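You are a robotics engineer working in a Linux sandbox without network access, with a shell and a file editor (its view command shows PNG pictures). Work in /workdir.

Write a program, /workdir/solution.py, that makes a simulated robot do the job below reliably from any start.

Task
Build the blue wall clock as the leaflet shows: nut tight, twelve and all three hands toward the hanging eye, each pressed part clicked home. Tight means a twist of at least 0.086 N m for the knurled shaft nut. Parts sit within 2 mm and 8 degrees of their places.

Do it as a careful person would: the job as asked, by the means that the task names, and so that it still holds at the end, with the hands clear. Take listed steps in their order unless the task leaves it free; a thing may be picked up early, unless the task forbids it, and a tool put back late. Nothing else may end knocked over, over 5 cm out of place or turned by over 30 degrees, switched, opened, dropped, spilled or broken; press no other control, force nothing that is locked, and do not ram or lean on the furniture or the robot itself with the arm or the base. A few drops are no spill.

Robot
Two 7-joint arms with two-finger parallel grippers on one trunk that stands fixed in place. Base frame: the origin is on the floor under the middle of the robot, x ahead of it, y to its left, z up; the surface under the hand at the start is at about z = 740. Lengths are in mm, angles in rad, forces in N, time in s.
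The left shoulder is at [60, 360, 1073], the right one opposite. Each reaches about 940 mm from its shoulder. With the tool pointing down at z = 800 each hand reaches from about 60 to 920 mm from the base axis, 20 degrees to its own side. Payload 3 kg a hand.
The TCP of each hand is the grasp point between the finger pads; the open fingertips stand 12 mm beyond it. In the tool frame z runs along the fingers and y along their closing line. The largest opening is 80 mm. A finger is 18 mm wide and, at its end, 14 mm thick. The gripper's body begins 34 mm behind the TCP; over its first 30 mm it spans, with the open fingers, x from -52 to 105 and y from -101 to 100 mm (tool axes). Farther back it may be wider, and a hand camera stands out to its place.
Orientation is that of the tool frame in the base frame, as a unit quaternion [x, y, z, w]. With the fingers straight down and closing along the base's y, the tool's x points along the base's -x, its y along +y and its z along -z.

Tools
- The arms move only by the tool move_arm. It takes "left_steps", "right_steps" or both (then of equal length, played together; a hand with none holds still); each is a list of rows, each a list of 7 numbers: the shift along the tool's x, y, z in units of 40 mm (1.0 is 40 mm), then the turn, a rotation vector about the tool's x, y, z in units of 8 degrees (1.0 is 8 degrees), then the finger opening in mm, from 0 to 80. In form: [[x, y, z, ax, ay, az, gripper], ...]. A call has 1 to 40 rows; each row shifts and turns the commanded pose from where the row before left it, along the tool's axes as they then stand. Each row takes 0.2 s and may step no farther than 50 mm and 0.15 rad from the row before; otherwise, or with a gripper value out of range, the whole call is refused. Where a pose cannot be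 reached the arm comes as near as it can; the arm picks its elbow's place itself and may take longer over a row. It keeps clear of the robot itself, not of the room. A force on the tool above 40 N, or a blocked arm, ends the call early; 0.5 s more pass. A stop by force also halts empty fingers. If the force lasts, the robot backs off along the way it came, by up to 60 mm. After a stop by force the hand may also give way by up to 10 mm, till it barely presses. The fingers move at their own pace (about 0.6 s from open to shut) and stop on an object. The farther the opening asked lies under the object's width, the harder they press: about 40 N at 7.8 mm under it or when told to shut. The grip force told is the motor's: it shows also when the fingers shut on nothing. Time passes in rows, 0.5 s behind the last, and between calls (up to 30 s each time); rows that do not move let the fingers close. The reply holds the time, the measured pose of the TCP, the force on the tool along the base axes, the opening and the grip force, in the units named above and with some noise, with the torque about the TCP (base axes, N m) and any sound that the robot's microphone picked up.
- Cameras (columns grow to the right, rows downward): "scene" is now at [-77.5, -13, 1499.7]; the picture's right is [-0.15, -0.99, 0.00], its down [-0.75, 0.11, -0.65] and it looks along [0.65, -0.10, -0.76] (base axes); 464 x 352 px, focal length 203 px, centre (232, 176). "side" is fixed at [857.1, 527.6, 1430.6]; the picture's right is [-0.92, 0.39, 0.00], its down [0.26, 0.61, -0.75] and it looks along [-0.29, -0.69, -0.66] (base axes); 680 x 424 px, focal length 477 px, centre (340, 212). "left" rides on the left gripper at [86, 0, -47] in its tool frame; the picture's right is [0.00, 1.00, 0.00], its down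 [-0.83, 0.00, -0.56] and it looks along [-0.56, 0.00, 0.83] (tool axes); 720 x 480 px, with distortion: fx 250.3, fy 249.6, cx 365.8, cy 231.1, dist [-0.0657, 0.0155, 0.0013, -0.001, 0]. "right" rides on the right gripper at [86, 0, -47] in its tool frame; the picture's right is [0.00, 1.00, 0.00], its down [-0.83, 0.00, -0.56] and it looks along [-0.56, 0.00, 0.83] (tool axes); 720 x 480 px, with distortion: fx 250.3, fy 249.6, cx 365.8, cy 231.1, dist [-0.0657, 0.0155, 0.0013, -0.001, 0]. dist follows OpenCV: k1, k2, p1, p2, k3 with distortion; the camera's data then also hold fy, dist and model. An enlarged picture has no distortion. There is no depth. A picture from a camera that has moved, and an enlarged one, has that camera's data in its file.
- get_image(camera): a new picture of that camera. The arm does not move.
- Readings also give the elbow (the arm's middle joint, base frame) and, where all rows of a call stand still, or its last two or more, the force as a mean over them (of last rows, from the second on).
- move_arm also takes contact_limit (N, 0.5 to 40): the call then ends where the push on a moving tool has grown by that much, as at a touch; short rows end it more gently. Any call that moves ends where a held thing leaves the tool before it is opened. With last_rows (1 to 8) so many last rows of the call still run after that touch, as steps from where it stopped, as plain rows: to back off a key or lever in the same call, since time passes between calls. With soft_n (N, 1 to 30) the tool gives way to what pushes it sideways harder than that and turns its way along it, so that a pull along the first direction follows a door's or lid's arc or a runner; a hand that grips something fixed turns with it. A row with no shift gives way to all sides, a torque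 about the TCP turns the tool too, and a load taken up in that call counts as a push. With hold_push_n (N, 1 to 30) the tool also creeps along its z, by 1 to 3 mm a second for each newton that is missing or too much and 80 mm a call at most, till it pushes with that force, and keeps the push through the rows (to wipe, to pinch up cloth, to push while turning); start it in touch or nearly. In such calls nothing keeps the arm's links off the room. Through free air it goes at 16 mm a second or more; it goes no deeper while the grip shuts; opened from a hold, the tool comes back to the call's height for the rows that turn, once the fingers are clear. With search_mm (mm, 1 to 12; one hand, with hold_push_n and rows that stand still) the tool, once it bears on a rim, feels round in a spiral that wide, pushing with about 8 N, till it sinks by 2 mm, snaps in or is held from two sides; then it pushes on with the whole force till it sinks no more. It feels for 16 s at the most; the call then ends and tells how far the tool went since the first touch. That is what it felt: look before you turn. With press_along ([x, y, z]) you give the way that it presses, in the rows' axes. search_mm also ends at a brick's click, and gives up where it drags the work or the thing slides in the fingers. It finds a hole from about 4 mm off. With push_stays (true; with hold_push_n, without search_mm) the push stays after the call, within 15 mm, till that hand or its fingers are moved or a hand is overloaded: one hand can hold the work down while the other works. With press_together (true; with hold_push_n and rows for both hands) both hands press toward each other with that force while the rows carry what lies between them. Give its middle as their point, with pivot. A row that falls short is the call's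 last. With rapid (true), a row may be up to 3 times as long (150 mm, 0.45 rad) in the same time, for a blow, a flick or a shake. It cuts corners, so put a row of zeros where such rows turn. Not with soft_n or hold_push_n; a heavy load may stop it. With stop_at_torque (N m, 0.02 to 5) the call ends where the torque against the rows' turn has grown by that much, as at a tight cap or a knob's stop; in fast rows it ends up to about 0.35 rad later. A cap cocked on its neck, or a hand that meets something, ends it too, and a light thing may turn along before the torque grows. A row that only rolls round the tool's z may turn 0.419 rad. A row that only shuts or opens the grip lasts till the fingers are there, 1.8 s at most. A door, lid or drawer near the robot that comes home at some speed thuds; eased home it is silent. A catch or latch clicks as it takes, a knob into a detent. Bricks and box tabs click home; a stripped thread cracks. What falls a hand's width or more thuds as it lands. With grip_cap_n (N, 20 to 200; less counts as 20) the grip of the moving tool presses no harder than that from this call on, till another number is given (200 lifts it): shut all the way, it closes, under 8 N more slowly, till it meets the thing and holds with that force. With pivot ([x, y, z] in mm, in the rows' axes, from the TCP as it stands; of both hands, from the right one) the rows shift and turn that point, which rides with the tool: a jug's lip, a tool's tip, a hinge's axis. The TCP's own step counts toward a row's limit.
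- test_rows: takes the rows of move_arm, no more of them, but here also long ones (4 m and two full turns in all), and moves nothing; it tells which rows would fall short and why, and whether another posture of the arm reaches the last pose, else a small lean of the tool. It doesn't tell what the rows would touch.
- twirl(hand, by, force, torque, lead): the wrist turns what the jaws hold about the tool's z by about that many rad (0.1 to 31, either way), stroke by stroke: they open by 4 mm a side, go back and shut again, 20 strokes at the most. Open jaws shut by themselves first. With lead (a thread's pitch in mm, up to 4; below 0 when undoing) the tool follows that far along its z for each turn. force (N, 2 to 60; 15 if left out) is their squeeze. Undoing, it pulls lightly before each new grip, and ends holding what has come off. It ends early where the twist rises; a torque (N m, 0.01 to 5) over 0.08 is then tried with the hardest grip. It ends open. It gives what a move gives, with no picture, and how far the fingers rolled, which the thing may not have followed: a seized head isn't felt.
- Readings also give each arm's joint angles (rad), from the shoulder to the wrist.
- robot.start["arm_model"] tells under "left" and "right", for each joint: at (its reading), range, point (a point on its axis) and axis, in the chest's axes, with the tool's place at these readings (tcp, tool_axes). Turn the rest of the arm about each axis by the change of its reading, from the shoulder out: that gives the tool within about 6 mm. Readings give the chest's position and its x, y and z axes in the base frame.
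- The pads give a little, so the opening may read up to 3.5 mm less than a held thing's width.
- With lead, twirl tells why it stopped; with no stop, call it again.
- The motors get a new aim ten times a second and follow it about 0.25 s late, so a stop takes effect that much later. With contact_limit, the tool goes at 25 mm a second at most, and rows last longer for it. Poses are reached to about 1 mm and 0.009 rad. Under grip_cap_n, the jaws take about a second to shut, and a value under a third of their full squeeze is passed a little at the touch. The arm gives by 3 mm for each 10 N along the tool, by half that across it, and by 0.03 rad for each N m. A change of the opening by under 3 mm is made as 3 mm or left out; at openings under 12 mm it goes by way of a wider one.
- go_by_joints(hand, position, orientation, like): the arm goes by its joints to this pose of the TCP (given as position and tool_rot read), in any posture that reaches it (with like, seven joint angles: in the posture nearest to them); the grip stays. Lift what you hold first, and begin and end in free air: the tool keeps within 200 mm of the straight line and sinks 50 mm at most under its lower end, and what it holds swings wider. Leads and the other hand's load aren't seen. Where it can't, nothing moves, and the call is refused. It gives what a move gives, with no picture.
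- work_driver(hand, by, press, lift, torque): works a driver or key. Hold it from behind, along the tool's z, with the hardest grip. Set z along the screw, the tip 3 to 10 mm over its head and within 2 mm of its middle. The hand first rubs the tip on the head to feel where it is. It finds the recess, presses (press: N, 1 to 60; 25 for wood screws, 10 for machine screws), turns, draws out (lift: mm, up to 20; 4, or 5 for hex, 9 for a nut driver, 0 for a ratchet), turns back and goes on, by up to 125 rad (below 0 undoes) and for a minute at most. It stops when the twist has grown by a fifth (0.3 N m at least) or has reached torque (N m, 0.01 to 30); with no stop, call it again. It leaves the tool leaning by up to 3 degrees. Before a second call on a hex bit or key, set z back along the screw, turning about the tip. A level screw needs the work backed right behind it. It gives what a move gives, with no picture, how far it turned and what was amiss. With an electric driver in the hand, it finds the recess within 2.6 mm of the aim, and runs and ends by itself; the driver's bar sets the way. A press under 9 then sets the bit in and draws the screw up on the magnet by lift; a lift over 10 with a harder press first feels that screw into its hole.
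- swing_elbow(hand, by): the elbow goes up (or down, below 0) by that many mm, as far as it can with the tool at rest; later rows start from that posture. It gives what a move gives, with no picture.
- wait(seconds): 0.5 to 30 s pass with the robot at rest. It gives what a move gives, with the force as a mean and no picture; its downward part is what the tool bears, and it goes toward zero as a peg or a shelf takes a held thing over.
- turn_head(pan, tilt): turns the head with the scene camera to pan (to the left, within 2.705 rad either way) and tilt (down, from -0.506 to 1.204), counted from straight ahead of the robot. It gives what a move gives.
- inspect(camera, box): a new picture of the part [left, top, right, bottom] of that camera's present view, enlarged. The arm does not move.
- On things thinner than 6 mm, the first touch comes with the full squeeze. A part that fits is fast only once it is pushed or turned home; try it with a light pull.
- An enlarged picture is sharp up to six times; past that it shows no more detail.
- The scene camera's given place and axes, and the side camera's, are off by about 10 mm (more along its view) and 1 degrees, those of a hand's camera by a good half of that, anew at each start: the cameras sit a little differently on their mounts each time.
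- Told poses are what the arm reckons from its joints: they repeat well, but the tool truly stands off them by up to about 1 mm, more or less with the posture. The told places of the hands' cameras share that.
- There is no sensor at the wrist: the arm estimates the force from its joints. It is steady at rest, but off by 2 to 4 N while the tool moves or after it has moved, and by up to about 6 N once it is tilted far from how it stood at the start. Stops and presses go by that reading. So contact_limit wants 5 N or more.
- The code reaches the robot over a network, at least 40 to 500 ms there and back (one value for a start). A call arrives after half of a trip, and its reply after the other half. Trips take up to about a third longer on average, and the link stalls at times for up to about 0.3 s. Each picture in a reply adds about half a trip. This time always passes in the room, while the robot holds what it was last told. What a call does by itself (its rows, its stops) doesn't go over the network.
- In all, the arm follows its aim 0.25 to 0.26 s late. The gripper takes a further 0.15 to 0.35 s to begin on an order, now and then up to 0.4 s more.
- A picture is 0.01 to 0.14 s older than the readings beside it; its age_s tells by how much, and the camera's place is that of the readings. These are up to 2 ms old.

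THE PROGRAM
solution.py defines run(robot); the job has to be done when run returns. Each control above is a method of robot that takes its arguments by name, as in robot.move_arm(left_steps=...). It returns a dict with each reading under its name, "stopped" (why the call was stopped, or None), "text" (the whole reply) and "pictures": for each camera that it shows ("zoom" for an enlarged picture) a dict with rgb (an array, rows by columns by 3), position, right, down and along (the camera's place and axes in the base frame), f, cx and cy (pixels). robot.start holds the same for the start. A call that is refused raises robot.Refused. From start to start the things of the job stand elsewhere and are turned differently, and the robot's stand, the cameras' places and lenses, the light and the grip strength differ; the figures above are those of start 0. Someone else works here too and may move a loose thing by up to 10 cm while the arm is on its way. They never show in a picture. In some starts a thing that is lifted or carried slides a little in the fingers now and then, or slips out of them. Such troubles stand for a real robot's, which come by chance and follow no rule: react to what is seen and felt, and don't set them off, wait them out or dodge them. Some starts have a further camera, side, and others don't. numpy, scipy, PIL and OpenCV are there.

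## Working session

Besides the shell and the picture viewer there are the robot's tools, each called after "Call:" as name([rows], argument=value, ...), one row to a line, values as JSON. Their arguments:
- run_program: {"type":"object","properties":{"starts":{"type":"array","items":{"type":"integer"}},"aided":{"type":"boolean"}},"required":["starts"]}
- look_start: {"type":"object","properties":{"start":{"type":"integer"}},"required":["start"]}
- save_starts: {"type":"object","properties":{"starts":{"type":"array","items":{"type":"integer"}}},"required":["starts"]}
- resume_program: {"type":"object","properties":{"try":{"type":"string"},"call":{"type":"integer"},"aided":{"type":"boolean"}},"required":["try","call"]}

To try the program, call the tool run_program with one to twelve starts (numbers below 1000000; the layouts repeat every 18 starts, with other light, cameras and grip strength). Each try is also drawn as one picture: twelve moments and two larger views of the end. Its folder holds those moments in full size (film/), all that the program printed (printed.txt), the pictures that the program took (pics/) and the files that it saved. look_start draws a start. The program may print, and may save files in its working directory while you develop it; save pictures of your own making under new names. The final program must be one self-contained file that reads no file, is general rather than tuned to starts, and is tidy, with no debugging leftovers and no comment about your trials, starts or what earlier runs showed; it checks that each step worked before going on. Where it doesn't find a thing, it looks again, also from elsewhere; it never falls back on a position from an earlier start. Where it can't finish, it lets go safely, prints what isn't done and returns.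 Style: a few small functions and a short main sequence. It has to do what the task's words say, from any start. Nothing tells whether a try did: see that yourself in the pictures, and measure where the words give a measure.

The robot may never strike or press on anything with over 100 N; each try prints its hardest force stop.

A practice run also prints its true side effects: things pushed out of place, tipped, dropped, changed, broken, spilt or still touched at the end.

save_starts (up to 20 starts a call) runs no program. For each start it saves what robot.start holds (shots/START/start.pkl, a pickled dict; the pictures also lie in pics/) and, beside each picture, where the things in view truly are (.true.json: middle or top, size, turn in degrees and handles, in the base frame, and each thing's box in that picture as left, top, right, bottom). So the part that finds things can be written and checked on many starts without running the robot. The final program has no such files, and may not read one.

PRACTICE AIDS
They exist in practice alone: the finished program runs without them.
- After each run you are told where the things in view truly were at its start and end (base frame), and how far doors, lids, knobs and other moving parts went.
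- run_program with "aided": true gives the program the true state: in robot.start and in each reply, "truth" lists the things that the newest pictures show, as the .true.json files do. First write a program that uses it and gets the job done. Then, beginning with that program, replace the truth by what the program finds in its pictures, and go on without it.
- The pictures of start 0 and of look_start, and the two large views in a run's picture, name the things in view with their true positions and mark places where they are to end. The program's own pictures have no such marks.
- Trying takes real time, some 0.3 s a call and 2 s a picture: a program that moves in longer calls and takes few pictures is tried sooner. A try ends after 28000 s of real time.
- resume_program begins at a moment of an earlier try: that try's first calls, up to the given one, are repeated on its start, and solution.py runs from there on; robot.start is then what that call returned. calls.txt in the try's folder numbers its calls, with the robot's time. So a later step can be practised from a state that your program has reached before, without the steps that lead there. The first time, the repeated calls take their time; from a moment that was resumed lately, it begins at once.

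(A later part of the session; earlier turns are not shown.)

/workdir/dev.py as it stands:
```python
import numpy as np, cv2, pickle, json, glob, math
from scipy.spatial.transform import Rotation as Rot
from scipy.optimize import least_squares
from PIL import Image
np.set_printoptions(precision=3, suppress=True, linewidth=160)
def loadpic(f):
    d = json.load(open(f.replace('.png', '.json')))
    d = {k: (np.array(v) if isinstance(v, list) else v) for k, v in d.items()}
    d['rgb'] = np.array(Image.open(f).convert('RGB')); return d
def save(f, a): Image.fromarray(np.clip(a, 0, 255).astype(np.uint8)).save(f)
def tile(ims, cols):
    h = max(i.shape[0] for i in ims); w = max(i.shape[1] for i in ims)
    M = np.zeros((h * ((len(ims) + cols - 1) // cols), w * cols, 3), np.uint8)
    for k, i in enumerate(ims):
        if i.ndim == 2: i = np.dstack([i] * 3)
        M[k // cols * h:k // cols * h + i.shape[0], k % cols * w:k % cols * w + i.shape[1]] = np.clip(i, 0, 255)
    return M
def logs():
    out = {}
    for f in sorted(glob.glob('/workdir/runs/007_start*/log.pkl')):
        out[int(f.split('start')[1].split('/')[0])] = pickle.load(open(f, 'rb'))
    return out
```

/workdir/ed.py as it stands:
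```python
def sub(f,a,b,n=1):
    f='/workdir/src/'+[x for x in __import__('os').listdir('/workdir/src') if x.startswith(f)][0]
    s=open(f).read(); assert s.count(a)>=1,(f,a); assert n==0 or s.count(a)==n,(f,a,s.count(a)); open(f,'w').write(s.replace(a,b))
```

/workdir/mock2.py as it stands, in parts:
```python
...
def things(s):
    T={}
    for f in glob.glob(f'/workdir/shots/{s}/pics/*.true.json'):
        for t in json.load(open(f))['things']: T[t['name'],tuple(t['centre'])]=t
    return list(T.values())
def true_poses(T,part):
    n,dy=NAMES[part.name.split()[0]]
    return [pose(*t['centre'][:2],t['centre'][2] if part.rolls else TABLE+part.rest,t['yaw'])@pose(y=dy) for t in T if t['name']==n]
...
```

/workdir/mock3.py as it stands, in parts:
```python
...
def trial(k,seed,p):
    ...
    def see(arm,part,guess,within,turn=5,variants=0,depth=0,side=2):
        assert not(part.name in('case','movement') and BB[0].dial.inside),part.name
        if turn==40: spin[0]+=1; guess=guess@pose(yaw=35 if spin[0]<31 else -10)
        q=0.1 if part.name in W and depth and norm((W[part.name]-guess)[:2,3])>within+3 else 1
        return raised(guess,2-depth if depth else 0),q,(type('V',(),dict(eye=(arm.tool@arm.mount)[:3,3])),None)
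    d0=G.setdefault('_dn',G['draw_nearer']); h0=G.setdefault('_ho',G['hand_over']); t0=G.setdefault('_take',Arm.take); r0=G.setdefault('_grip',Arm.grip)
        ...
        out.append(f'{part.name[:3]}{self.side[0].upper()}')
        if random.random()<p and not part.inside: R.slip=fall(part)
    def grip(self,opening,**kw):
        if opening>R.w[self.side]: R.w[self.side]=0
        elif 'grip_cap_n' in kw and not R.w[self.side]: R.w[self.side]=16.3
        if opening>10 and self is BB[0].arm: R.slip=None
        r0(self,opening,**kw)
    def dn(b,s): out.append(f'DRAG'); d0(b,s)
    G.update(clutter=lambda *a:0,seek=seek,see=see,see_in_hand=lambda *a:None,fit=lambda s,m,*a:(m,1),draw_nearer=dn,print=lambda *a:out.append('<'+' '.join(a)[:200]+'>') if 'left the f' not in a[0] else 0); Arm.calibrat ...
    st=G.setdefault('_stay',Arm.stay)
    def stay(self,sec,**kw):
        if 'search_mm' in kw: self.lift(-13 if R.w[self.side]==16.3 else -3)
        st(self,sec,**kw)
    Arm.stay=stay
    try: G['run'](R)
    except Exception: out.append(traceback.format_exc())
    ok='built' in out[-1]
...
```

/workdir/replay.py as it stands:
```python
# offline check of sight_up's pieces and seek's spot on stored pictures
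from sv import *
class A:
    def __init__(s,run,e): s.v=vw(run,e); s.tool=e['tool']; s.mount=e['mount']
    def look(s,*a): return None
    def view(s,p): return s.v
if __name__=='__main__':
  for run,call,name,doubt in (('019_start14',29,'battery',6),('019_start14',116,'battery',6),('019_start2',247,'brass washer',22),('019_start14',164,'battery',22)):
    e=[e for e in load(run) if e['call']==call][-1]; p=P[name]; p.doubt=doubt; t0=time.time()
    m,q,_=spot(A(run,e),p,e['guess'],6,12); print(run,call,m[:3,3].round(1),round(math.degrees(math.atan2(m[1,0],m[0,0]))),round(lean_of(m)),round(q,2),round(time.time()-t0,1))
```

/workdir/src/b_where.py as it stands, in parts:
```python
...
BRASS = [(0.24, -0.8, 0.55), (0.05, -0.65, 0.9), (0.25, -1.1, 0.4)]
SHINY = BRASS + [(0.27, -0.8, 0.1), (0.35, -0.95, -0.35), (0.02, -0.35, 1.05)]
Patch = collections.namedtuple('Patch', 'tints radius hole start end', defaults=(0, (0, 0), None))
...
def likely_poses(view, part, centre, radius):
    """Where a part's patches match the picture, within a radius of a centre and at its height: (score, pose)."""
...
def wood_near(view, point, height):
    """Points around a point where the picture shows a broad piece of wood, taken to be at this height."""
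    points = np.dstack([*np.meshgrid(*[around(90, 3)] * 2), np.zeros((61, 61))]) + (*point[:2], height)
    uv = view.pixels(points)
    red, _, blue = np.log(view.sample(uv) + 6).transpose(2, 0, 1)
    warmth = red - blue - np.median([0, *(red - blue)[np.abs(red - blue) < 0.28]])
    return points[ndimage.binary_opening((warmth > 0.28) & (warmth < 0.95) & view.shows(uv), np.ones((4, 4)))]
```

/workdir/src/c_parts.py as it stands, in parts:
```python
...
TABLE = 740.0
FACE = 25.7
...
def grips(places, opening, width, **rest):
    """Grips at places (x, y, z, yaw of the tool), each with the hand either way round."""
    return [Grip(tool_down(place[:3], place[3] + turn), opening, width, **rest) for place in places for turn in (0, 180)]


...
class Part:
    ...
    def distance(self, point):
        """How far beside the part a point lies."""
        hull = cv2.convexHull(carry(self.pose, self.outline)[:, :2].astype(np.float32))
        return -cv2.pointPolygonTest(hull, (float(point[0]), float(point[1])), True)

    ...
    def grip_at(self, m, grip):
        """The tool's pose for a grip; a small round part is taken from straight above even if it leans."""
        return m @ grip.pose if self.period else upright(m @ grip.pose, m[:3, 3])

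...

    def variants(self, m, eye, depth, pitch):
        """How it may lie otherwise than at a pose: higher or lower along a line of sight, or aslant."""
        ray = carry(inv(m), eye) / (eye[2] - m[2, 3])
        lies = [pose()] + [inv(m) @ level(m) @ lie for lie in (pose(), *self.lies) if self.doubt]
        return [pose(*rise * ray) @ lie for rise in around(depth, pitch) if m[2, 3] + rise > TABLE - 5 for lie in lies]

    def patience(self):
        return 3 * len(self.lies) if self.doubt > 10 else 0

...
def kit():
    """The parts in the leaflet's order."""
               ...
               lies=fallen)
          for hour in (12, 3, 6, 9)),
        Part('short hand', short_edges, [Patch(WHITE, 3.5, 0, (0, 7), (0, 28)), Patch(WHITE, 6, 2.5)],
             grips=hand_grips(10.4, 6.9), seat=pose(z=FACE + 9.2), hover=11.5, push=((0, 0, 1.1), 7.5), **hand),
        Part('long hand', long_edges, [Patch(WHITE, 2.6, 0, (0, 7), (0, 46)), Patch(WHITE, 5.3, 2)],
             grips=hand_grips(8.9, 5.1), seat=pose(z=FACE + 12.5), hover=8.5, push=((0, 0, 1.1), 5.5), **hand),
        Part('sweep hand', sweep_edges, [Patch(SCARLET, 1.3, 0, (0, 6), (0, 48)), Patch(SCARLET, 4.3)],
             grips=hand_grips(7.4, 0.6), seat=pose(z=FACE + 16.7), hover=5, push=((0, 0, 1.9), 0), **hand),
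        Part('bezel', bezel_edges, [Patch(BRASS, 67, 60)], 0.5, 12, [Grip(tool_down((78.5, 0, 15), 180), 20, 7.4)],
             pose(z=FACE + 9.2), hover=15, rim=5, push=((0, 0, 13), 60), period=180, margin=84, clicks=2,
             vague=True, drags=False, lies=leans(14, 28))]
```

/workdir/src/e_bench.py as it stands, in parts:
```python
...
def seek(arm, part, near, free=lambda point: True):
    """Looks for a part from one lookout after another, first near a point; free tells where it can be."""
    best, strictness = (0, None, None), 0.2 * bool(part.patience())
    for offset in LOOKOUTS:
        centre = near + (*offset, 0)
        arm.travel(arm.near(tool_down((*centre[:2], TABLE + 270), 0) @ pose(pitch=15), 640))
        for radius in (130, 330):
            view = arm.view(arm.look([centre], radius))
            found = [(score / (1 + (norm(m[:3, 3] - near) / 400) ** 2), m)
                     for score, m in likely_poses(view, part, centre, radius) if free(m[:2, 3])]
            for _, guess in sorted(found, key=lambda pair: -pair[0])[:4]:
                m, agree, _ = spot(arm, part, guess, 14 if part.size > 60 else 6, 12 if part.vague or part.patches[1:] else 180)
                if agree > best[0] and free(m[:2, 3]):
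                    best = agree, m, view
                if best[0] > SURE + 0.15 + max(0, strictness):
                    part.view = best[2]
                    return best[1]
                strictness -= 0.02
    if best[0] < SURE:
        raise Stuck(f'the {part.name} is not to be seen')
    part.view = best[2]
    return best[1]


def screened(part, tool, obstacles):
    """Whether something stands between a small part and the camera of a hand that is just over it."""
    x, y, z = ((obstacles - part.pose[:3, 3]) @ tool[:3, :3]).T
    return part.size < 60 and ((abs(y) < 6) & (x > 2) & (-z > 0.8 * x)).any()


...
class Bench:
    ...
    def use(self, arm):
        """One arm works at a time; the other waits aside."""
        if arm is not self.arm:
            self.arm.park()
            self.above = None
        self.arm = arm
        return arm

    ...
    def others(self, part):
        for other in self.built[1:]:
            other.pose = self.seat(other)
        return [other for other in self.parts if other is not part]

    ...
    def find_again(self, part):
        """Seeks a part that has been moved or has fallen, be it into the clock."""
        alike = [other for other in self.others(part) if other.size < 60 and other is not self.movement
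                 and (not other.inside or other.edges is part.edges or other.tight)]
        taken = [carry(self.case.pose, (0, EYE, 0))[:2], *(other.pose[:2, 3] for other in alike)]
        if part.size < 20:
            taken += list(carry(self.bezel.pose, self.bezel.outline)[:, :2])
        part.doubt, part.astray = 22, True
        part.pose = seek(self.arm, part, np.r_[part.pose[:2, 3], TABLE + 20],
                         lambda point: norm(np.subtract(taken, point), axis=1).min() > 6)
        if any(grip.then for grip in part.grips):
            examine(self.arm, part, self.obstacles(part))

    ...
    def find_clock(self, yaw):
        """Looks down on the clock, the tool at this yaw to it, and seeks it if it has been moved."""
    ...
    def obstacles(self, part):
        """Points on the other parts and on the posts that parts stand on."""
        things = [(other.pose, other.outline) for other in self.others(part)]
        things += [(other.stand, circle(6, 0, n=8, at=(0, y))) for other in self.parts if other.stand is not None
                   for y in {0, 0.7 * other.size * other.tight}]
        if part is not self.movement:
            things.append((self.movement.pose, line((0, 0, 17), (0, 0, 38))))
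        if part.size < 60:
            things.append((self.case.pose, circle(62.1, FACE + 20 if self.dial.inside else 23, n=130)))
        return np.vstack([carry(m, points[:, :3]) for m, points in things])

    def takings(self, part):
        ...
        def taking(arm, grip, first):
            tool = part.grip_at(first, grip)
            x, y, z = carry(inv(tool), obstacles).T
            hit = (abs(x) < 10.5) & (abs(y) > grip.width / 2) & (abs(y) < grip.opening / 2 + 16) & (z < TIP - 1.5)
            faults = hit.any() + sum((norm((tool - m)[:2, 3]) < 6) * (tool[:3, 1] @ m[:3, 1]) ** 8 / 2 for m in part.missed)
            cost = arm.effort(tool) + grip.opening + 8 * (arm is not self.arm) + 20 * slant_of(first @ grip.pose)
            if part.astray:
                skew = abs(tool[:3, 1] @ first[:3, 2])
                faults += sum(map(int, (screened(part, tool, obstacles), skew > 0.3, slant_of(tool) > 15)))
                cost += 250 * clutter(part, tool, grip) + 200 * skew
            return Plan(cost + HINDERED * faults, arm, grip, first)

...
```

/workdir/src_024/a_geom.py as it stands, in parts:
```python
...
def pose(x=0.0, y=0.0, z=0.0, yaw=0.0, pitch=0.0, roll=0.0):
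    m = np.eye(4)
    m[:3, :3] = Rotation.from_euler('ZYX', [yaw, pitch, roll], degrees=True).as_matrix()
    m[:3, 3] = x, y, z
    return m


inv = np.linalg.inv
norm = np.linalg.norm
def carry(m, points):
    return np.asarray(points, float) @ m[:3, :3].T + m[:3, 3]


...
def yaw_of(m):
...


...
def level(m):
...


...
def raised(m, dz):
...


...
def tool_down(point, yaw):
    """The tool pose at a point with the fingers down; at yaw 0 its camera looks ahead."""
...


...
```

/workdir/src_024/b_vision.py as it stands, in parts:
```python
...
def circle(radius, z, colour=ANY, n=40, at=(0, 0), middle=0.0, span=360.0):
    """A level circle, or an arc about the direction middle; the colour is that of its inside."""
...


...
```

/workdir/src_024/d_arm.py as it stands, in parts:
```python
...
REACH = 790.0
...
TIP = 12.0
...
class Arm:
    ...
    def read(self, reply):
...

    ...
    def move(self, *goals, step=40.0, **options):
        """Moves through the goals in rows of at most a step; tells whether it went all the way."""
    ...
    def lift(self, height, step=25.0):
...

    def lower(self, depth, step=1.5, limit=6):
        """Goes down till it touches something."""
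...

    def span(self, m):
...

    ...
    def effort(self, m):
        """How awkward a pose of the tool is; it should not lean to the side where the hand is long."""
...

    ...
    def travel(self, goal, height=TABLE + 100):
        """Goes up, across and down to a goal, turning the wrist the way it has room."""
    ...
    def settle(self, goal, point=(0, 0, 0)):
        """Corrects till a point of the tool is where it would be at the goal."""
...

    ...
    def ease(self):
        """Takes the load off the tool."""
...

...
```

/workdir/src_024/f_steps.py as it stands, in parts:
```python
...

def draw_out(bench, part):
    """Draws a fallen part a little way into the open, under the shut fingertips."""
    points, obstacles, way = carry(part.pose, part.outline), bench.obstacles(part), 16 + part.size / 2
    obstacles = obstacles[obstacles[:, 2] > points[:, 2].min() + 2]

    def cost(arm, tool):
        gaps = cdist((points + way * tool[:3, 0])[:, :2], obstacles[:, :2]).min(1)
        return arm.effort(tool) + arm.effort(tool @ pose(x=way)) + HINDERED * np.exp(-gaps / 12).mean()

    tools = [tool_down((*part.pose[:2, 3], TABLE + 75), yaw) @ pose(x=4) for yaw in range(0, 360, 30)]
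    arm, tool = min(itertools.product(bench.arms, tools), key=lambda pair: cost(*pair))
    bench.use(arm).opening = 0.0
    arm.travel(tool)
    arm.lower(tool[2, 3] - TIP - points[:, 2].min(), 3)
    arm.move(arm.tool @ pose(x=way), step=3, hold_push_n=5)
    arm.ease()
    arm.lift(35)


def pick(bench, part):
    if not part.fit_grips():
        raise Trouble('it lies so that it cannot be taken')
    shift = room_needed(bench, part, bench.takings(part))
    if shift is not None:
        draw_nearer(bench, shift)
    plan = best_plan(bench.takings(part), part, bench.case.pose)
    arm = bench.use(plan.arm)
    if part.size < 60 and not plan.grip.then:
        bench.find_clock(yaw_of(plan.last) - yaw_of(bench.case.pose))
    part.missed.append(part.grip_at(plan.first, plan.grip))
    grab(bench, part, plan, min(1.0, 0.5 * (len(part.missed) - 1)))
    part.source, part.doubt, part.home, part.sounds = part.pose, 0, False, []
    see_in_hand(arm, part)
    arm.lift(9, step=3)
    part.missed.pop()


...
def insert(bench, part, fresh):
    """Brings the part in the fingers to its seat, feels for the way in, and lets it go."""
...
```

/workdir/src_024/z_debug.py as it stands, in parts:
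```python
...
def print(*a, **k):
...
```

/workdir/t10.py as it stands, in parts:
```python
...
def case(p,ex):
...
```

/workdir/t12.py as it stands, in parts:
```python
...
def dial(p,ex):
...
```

```bash
cd /workdir; cat ed.py; cat t41.py | head -40; cat t40.py | head -40; cat lib.py | head -30; ls runs | tail -14
```

```text
def sub(f,a,b,n=1):
    f='/workdir/src/'+[x for x in __import__('os').listdir('/workdir/src') if x.startswith(f)][0]
    s=open(f).read(); assert s.count(a)>=1,(f,a); assert n==0 or s.count(a)==n,(f,a,s.count(a)); open(f,'w').write(s.replace(a,b))
from replay import *
C=[('024_start211',c,22) for c in (973,976,985)]+[('024_start213',c,22) for c in (1038,1041,1051)]
for r in ('024_start214','024_start198','024_start204','024_start209','024_start199'):
    C.append((r,[e['call'] for e in load(r) if e['kind']=='wide' and e['name']=='bezel' and e['call']<100][-1],0))
p=P['bezel']
for patch in (Patch(BRASS,67,60),Patch(SHINY,67,60),Patch(SHINY,69,58),Patch(BRASS+[(0.27,-0.8,0.1)],67,60)):
    p.patches=[patch]; print(patch.radius,len(patch.tints))
    for run,c,d in C:
        e=[e for e in load(run) if e['call']==c][-1]; p.doubt=d
        f=sorted(likely_poses(vw(run,e),p,e['centre'],e['radius']),key=lambda a:-a[0])[:3]; print('  ',run[9:],c,[('%.2f'%s,*m[:2,3].round().tolist(),round(lean_of(m))) for s,m in f])
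from replay import *
ims=[]
for run,c in (('024_start215',598),('024_start210',729),('024_start214',725),('024_start214',761),('024_start198',946),('024_start212',297),('024_start213',653),('024_start211',973),('024_start199',413),('024_start208',242),('024_start204',33),('024_start209',33)):
    es=[e for e in load(run) if e['kind']=='wide']; e=min(es,key=lambda e:abs(e['call']-c)); v=vw(run,e)
    pts=wood_near(v,e['centre'],749); im=np.clip(v.rgb,0,255).astype(np.uint8).copy()
    for u in v.pixels(pts): cv2.circle(im,(int(u[0]),int(u[1])),1,(0,255,0),-1)
    lg=np.log(v.rgb+6); d=lg[...,0]-lg[...,2]; print(run,np.percentile(d,(10,30,50,70,90)).round(2))
    ims.append(cv2.resize(im,(460,306),interpolation=cv2.INTER_AREA))
Image.fromarray(np.vstack([np.hstack(ims[k:k+3]) for k in range(0,12,3)])).save('/tmp/a.png')
for run,cs in (('024_start211',(973,976,979,982,985)),('024_start213',(1038,1041,1045,1048,1051))):
  for c in cs:
    e=[e for e in load(run) if e['call']==c][-1]; p=P['bezel']; p.doubt=22; t0=time.time()
    f=sorted(likely_poses(vw(run,e),p,e['centre'],e['radius']),key=lambda a:-a[0])[:3]; print(run,c,[(round(s,2),m[:2,3].round().tolist(),round(lean_of(m))) for s,m in f],'%.1fs'%(time.time()-t0))
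    if f:
        t0=time.time(); m,q,_=spot(A(run,e),p,f[0][1],14,12); print('    ',m[:3,3].round(1),'yaw %.0f lean %.0f q%.2f %.0fs'%(yaw_of(m),lean_of(m),q,time.time()-t0))
from dev import *
for _f in sorted(glob.glob('/workdir/src/[a-f]_*.py')): exec(open(_f).read())
NOM = pose(86.2, 0, -47.4); NOM[:3, :3] = Rot.from_euler('zxy', [90, 0, -34.27], degrees=True).as_matrix()
def toolof(e):
    c = e['pic']; m = np.eye(4); m[:3, :3] = Rot.from_matrix(np.c_[c['right'], c['down'], c['along']]).as_matrix() @ NOM[:3, :3].T
    m[:3, 3] = e['rep'][e['arm'] + '_position']; return m
def draw(view, m, model, crop=None, zoom=1):
    im = np.clip(view.rgb, 0, 255).astype(np.uint8).copy()
    E = placed(m, model(carry(inv(m), view.eye)))
    off, st, uv, n = view.edge_offsets(E, 3)
    x0 = y0 = 0
    if crop is not None:
        x0, y0 = np.maximum(uv.min(0) - crop, 0).astype(int); x1, y1 = (uv.max(0) + crop).astype(int); im = im[y0:y1, x0:x1]
    if im.size == 0: return np.zeros((10, 10, 3), np.uint8)
    if zoom > 20: zoom = zoom / max(im.shape[:2])
    im = cv2.resize(im, None, fx=zoom, fy=zoom, interpolation=cv2.INTER_CUBIC)
    for p, o, s in zip(uv, off, st):
        q = (p - [x0, y0] + .5) * zoom - .5
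        cv2.circle(im, tuple(np.round(q * 8).astype(int)), 8, (0, 255, 0) if s > .3 and abs(o) < 1.5 else (255, 0, 255), -1, cv2.LINE_AA, 3)
    return im
def fitparams(items, mk, p0, free, reaches=(8, 4, 3), pfree=(0, 1, 5), show=True, gauge=False):
    """items: list of (pose, [(view, extra)]) ; mk(p, extra)->model; optimise named params and poses"""
    p = dict(p0); poses = [m.copy() for m, _ in items]; k = len(pfree)
    def unpack(x):
        q = dict(p); q.update(zip(free, x)); ms = []
        for i, m in enumerate(poses):
            d = np.zeros(6); d[list(pfree)] = x[len(free) + k * i:len(free) + k * i + k]
            mm = m.copy(); mm[:3, 3] += d[:3]; mm[:3, :3] = Rot.from_rotvec(np.radians(d[3:])).as_matrix() @ m[:3, :3]; ms.append(mm)
        return q, ms
    for reach in reaches:
023_start8
023_start9
024_start198
024_start199
024_start203
024_start204
024_start208
024_start209
024_start210
024_start211
024_start212
024_start213
024_start214
024_start215
```

```bash
cd /workdir; cat > /tmp/e1.py <<'EOF'
from ed import sub
sub('c_p',"[Patch(BRASS, 67, 60)]","[Patch(SHINY, 67, 60)]")
sub('e_','''def screened(part, tool, obstacles):''','''def in_the_way(tool, obstacles, width, opening):
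    """How many of the obstacles the fingers meet that come down at a pose and close to a width."""
    x, y, z = carry(inv(tool), obstacles).T
    outer = opening / 2 + 16 + (-6 - z).clip(0) * 0.8
    return ((abs(x) < 10.5) & (abs(y) >= width / 2) & (abs(y) < outer) & (z < TIP - 1.5)).sum()


def screened(part, tool, obstacles):''')
sub('e_','''            x, y, z = carry(inv(tool), obstacles).T
            hit = (abs(x) < 10.5) & (abs(y) > grip.width / 2) & (abs(y) < grip.opening / 2 + 16) & (z < TIP - 1.5)
            faults = hit.any() + sum((norm((tool - m)[:2, 3]) < 6) * (tool[:3, 1] @ m[:3, 1]) ** 8 / 2 for m in part.missed)
''','''            faults = min(1, in_the_way(tool, obstacles, grip.width, grip.opening)) + part.failures_at(tool) / 2
''')
sub('c_p','''    def variants(self''','''    def failures_at(self, tool):
        """How often the fingers have failed at about this pose."""
        return sum((norm((tool - m)[:2, 3]) < 6) * (tool[:3, 1] @ m[:3, 1]) ** 8 for m in self.missed)

    def variants(self''')
sub('e_','''        """Points on the other parts and on the posts that parts stand on."""''','''        """Points on the other parts, on the posts that parts stand on, and on the boards around a part astray."""''')
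sub('e_','''            things.append((self.case.pose, circle(62.1, FACE + 20 if self.dial.inside else 23, n=130)))
''','''            things += [(self.case.pose, circle(62.1, FACE + 20 if self.dial.inside else 23, n=130)),
                       (self.case.pose, circle(67.9, 23, n=130))]
        if part.astray:
            wood = wood_near(part.view, part.pose[:3, 3], TABLE + 9)
            things.append((pose(), wood[norm(wood[:, :2] - self.case.pose[:2, 3], axis=1) > 80]))
''')
s=open('src/f_steps.py').read()
a=s.index('def draw_out'); b=s.index('def pick(')
s=s[:a]+'''def way_out(bench, part):
    """How to draw a part to where it can be taken: the arm, the tool's pose on it, and the shift."""
    points, obstacles, grip = carry(part.pose, part.outline), bench.obstacles(part), part.grips[0]
    obstacles = obstacles[obstacles[:, 2] > points[:, 2].min() + 2]
    stages = lambda shift: [pose(*share * shift[:3, 3]) for share in (0.25, 0.5, 0.75, 1)]

    def crowding(shift):
        ends = [part.grip_at(shift @ level(part.pose) @ twin, grip) for twin in part.twins]
        gaps = cdist(np.vstack([carry(stage, points) for stage in stages(shift)])[:, :2], obstacles[:, :2]).min(1)
        hits = min(in_the_way(end, obstacles, grip.width, grip.opening + 4) for end in ends)
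        return 100 * math.sqrt(hits) + 1000 * np.exp(-gaps / 3).mean() + norm(shift[:3, 3])

    def hindrance(tool, shift):
        hits = sum(in_the_way(stage @ tool, obstacles, 0, 0) for stage in (pose(), *stages(shift)))
        return 300 * math.sqrt(hits) + 200 * part.failures_at(tool) + 10 * norm((tool - part.pose)[:2, 3])

    shifts = [pose(*carry(pose(yaw=way), (length, 0, 0))) for way in range(0, 360, 30) for length in (8, 16, 32)]
    tools = [tool_down((*part.pose[:2, 3], points[:, 2].max() + TIP), yaw) @ pose(x, y)
             for yaw in range(0, 360, 30) for x in (0, 4, 8) for y in (0, -11, 11)]
    ways = [(cost + hindrance(tool, shift), tool, shift)
            for cost, shift in sorted(zip(map(crowding, shifts), shifts), key=lambda pair: pair[0])[:8] for tool in tools]
    return min(((cost + arm.effort(tool) + arm.effort(shift @ tool), arm, tool, shift)
                for cost, tool, shift in sorted(ways, key=lambda way: way[0])[:200] for arm in bench.arms), key=lambda way: way[0])[1:]


def draw_out(bench, part):
    """Draws a fallen part into the open, under the shut fingertips."""
    arm, tool, shift = way_out(bench, part)
    bench.use(arm).opening = 0.0
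    arm.travel(raised(tool, 30))
    arm.settle(raised(tool, 10))
    arm.lower(16, 2)
    part.missed.append(tool)
    if arm.tool[2, 3] < tool[2, 3] + 3:
        arm.move(shift @ arm.tool, step=3, hold_push_n=5)
    arm.ease()
    arm.lift(45)


'''+s[b:]
open('src/f_steps.py','w').write(s)
sub('e_','''        part.doubt, part.astray = 22, True
''','''        part.doubt, part.astray, self.arm.opening = 22, True, 80.0
''')
sub('e_','''    best, strictness = (0, None, None), 0.2 * bool(part.patience())
''','''    best, strictness = (0, None, None), 0.2 * bool(part.patience())
    possible = lambda m: free(m[:2, 3]) and min(arm.span(m), arm.other.span(m)) < REACH + 10 + part.size
''')
sub('e_',"likely_poses(view, part, centre, radius) if free(m[:2, 3])]","likely_poses(view, part, centre, radius) if possible(m)]")
sub('e_',"if agree > best[0] and free(m[:2, 3]):","if agree > best[0] and possible(m):")
EOF
python3 /tmp/e1.py; grep -n "find_again" -A14 src/e_bench.py | head -30; python3 - <<'EOF'
import sys; sys.path.insert(0,'/workdir')
from mock2 import *
import itertools
# spans of all parts in all layouts
for k in range(18):
    T=things(k); out=[]
    for p in kit():
        if 'stud' in p.name and '12' not in p.name: continue
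        for m in true_poses(T,p):
            sp=min(norm(m[:2,3]-[60,360]),norm(m[:2,3]-[60,-360]))
            if sp>740: out.append(f'{p.name[:5]} {sp:.0f}')
    lf=[t for t in T if 'leaflet' in t['name']]
    print(k,out,[(t['centre'],t.get('size')) for t in lf][:1])
EOF
```

```text
214:    def find_again(self, part):
215-        """Seeks a part that has been moved or has fallen, be it into the clock."""
216-        alike = [other for other in self.others(part) if other.size < 60 and other is not self.movement
217-                 and (not other.inside or other.edges is part.edges or other.tight)]
218-        taken = [carry(self.case.pose, (0, EYE, 0))[:2], *(other.pose[:2, 3] for other in alike)]
219-        if part.size < 20:
220-            taken += list(carry(self.bezel.pose, self.bezel.outline)[:, :2])
221-        part.doubt, part.astray, self.arm.opening = 22, True, 80.0
222-        part.pose = seek(self.arm, part, np.r_[part.pose[:2, 3], TABLE + 20],
223-                         lambda point: norm(np.subtract(taken, point), axis=1).min() > 6)
224-        if any(grip.then for grip in part.grips):
225-            examine(self.arm, part, self.obstacles(part))
226-
227-    def see_clock(self, within, turn=5.0, turned=0.0, earlier=None):
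228-        """Finds the clock anew from where the camera is, with the help of an earlier sight; returns its own."""
0 ['case 761'] []
1 [] []
2 [] []
3 [] []
4 [] []
5 ['bezel 767'] []
6 [] []
7 [] []
8 [] []
9 [] []
10 ['case 799', 'dial 761', 'bezel 745'] []
11 ['case 753'] []
12 [] []
13 [] []
14 ['bezel 746'] []
15 [] []
16 [] []
17 [] []
```

```bash
cd /workdir; cat > /tmp/e2.py <<'EOF'
from ed import sub
sub('e_',"< REACH + 10 + part.size","< REACH + 0.7 * part.size")
sub('e_','''        alike = [other for other in self.others(part) if other.size < 60''','''        part.doubt, part.astray, self.arm.opening = 22, True, 80.0
        if part.size < 60 and self.case.distance(part.pose[:2, 3]) < 30:
            self.find_clock(-yaw_of(self.case.pose))
        alike = [other for other in self.others(part) if other.size < 60''')
sub('e_','''        part.doubt, part.astray, self.arm.opening = 22, True, 80.0
        part.pose = seek''','''        part.pose = seek''')
EOF
python3 /tmp/e2.py
sed -i 's/G.update(clutter=lambda \*a:0,/G.update(wood_near=lambda *a:np.zeros((0,3)),clutter=lambda *a:0,/' mock2.py mock3.py
sed -i "s/type('V',(),dict(eye=(arm.tool@arm.mount)\[:3,3\]))/type('V',(),dict(eye=(arm.tool@arm.mount)[:3,3]))/" mock2.py
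sed -i 's/fit=lambda s,m,\*a:(m,1),/fit=lambda s,m,*a:(m,1),reconcile=lambda p,s,ms:ms[1],/' mock2.py mock3.py
timeout 500 python3 -u mock2.py 2>&1 | tail -40
```

```text
Traceback (most recent call last):
  File "/workdir/mock2.py", line 50, in <module>
    t0=time.time(); G['run'](R); print(k,f'{R.t:.0f}s {R.n} calls span {R.span:.0f} cpu {time.time()-t0:.0f}',' '.join(out))
                    ~~~~~~~~^^^
  File "<string>", line 354, in run
  File "<string>", line 329, in build_in
  File "<string>", line 312, in advance
  File "<string>", line 108, in pick
  File "/workdir/mock2.py", line 42, in grab
    def grab(b,p,plan,*a): R.w=plan.grip.width; out.append(f'{p.name[:3]}{plan.arm.side[0].upper()}{plan.cost:.0f}'); g0(b,p,plan,*a)
                                                                                                                      ~~^^^^^^^^^^^^^
  File "<string>", line 18, in grab
  File "<string>", line 72, in sight_up
  File "<string>", line 26, in spot
  File "<string>", line 195, in locate
  File "<string>", line 195, in <genexpr>
AttributeError: type object 'V' has no attribute 'scan'
```

```bash
cd /workdir; timeout 550 python3 -u mock3.py 2 2>&1 | tail -30
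```

```text
  File "/workdir/mock3.py", line 67, in trial
    try: G['run'](R)
         ~~~~~~~~^^^
  File "<string>", line 354, in run
  File "<string>", line 329, in build_in
  File "<string>", line 312, in advance
  File "<string>", line 108, in pick
  File "<string>", line 18, in grab
  File "<string>", line 72, in sight_up
  File "<string>", line 26, in spot
  File "<string>", line 195, in locate
  File "<string>", line 195, in <genexpr>
AttributeError: type object 'V' has no attribute 'scan'

17 117 632s [] [rubber 0] diaL braL [brass 0] braL nutL stuL stuL stuL stuL shoL lonL sweL [sweep 0] sweL Traceback (most recent call last):
  File "/workdir/mock3.py", line 67, in trial
    try: G['run'](R)
         ~~~~~~~~^^^
  File "<string>", line 354, in run
  File "<string>", line 329, in build_in
  File "<string>", line 312, in advance
  File "<string>", line 108, in pick
  File "<string>", line 18, in grab
  File "<string>", line 72, in sight_up
  File "<string>", line 26, in spot
  File "<string>", line 195, in locate
  File "<string>", line 195, in <genexpr>
AttributeError: type object 'V' has no attribute 'scan'

0 36
```

```bash
cd /workdir; sed -i 's/reconcile=lambda p,s,ms:ms\[1\],/reconcile=lambda p,s,ms:ms[1],locate=lambda s,m,*a,**k:(m,1),/' mock2.py mock3.py
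(timeout 500 python3 -u mock2.py 2>&1 | tail -40 | cut -c1-220) & (timeout 550 python3 -u mock3.py 2 2>&1 | tail -30 | cut -c1-400); wait
```

```text
The clock is built.
0 602s 329 calls span 775 cpu 0 movR92 batR59 rubR81 diaL57 braR88 nutR78 stuR81 stuR47 stuL63 DRAG[-40, 20] diaL53 stuL70 shoR66 lonR58 sweR58 bezR56
The clock is built.
1 558s 314 calls span 729 cpu 0 movL56 batL58 rubL53 diaL41 braL53 nutL52 stuL50 stuR55 stuR54 stuR48 shoR57 lonR56 sweR55 bezR54
The clock is built.
2 575s 313 calls span 745 cpu 0 movL53 batL59 rubL52 diaL57 braL52 nutL50 stuL49 stuL51 stuL51 stuL51 shoL65 lonL66 sweL66 bezL59
The clock is built.
3 562s 314 calls span 669 cpu 0 movL55 batL61 rubL50 diaL38 braL51 nutL50 stuL49 stuR50 stuR51 stuR43 shoR52 lonR52 sweR53 bezR50
The clock is built.
4 554s 314 calls span 775 cpu 0 movR65 batR58 rubR58 diaR45 braR57 nutR54 stuR53 stuR47 stuR53 stuR47 shoR56 lonR55 sweR54 bezR48
The clock is built.
5 564s 315 calls span 775 cpu 0 movL57 batL62 rubL55 diaL42 braL55 nutL53 stuL52 stuL54 stuL51 stuL54 shoL58 lonL59 sweL60 bezR63
The clock is built.
6 567s 315 calls span 775 cpu 0 movL57 batL55 rubL55 diaL47 braL55 nutL54 stuL81 stuL57 stuL49 stuL56 shoL56 lonL58 sweL59 bezR67
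The clock is built.
7 569s 316 calls span 756 cpu 0 movL48 batR77 rubR58 diaL46 braL51 nutL49 stuL49 stuL51 stuL48 stuL51 shoL57 lonL58 sweL59 bezR52
The clock is built.
8 581s 313 calls span 775 cpu 0 movL59 batL46 rubL51 diaL46 braL52 nutL49 stuL49 stuL50 stuL49 stuL51 shoL65 lonL65 sweL66 bezL64
The clock is built.
9 555s 314 calls span 775 cpu 0 movL57 batL61 rubL55 diaL44 braL54 nutL53 stuL66 stuL56 stuL49 stuL56 shoL55 lonL57 sweL58 bezR63
The clock is built.
10 605s 337 calls span 775 cpu 0 DRAG[-40, 30] casL60 movL73 batL63 rubL68 diaL53 braL67 nutL66 DRAG[-40, 10] diaL48 stuL67 stuL57 stuL52 stuL57 shoL59 lonL86 sweR99 bezR55
The clock is built.
11 594s 337 calls span 775 cpu 0 movL67 batL63 rubL69 diaL50 braL69 nutL68 DRAG[-40, 20] diaL46 stuL65 stuL57 stuL52 stuL57 shoL60 lonL90 DRAG[-30, -20] diaL43 sweR76 bezR55
The clock is built.
12 565s 313 calls span 693 cpu 0 movL53 batL97 rubL50 diaL39 braL50 nutL49 stuL46 stuL53 stuL45 stuL53 shoL53 lonL55 sweL56 bezL59
The clock is built.
13 560s 315 calls span 775 cpu 0 movL51 batL62 rubL55 diaL46 braL55 nutL53 stuL70 stuL54 stuL53 stuL59 shoL57 lonL58 sweL59 bezR72
The clock is built.
14 568s 315 calls span 775 cpu 0 movL62 batL73 rubL54 diaL43 braL54 nutL52 stuL50 stuL55 stuL49 stuL55 shoL56 lonL57 sweL58 bezR73
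The clock is built.
15 559s 314 calls span 754 cpu 0 movL52 batL57 rubL53 diaL41 braL54 nutL52 stuL52 stuR53 stuR52 stuR46 shoR54 lonR53 sweR52 bezR55
The clock is built.
16 579s 313 calls span 713 cpu 0 movL60 batL53 rubL49 diaL50 braL49 nutL48 stuL45 stuL49 stuL47 stuL51 shoL61 lonL62 sweL62 bezL54
The clock is built.
17 561s 315 calls span 775 cpu 0 movL62 batL54 rubL55 diaL44 braL55 nutL53 stuL68 stuL55 stuL51 stuL56 shoL58 lonL59 sweL60 bezR58
5 5 1048s [('r', 820, 'release>grip>grip>stay')] <stud at 6: it is not seen in its seat> stuL stuR stuL stuL shoL [short 180] shoL [short 0] shoL lonL sweL bezR [bezel 0] bezR <The clock is built.>
9 9 789s [] [stud 180] <stud at 12: it is not seen in its seat> stuL [stud 180] stuL [stud 90] stuL [stud 49] stuL stuR stuL [stud 180] <stud at 12: it is not seen in its seat> stuR [stud 49] <Stopped: the stud at 12 is not fast in its place. Not done: stud at 12, stud at 3, stud at 6, stud at 9, short hand, long hand, sweep hand, bezel>
8 108 469s [] movL [movement 0] movL batL [battery 0] batL rubL [rubber 0] rubL diaL braL nutL stuL [stud 49] <Stopped: unseen stud at 12. Not done: stud at 12, stud at 3, stud at 6, stud at 9, short hand, long hand, sweep hand, bezel>
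14 114 966s [('r', 820, 'take>grip>grip>stay')] stuL shoL [short 0] shoL lonL sweL [sweep 0] sweL [sweep 0] sweL bezR [bezel 0] bezL [bezel 0] bezL <The clock is built.>
34 36
```

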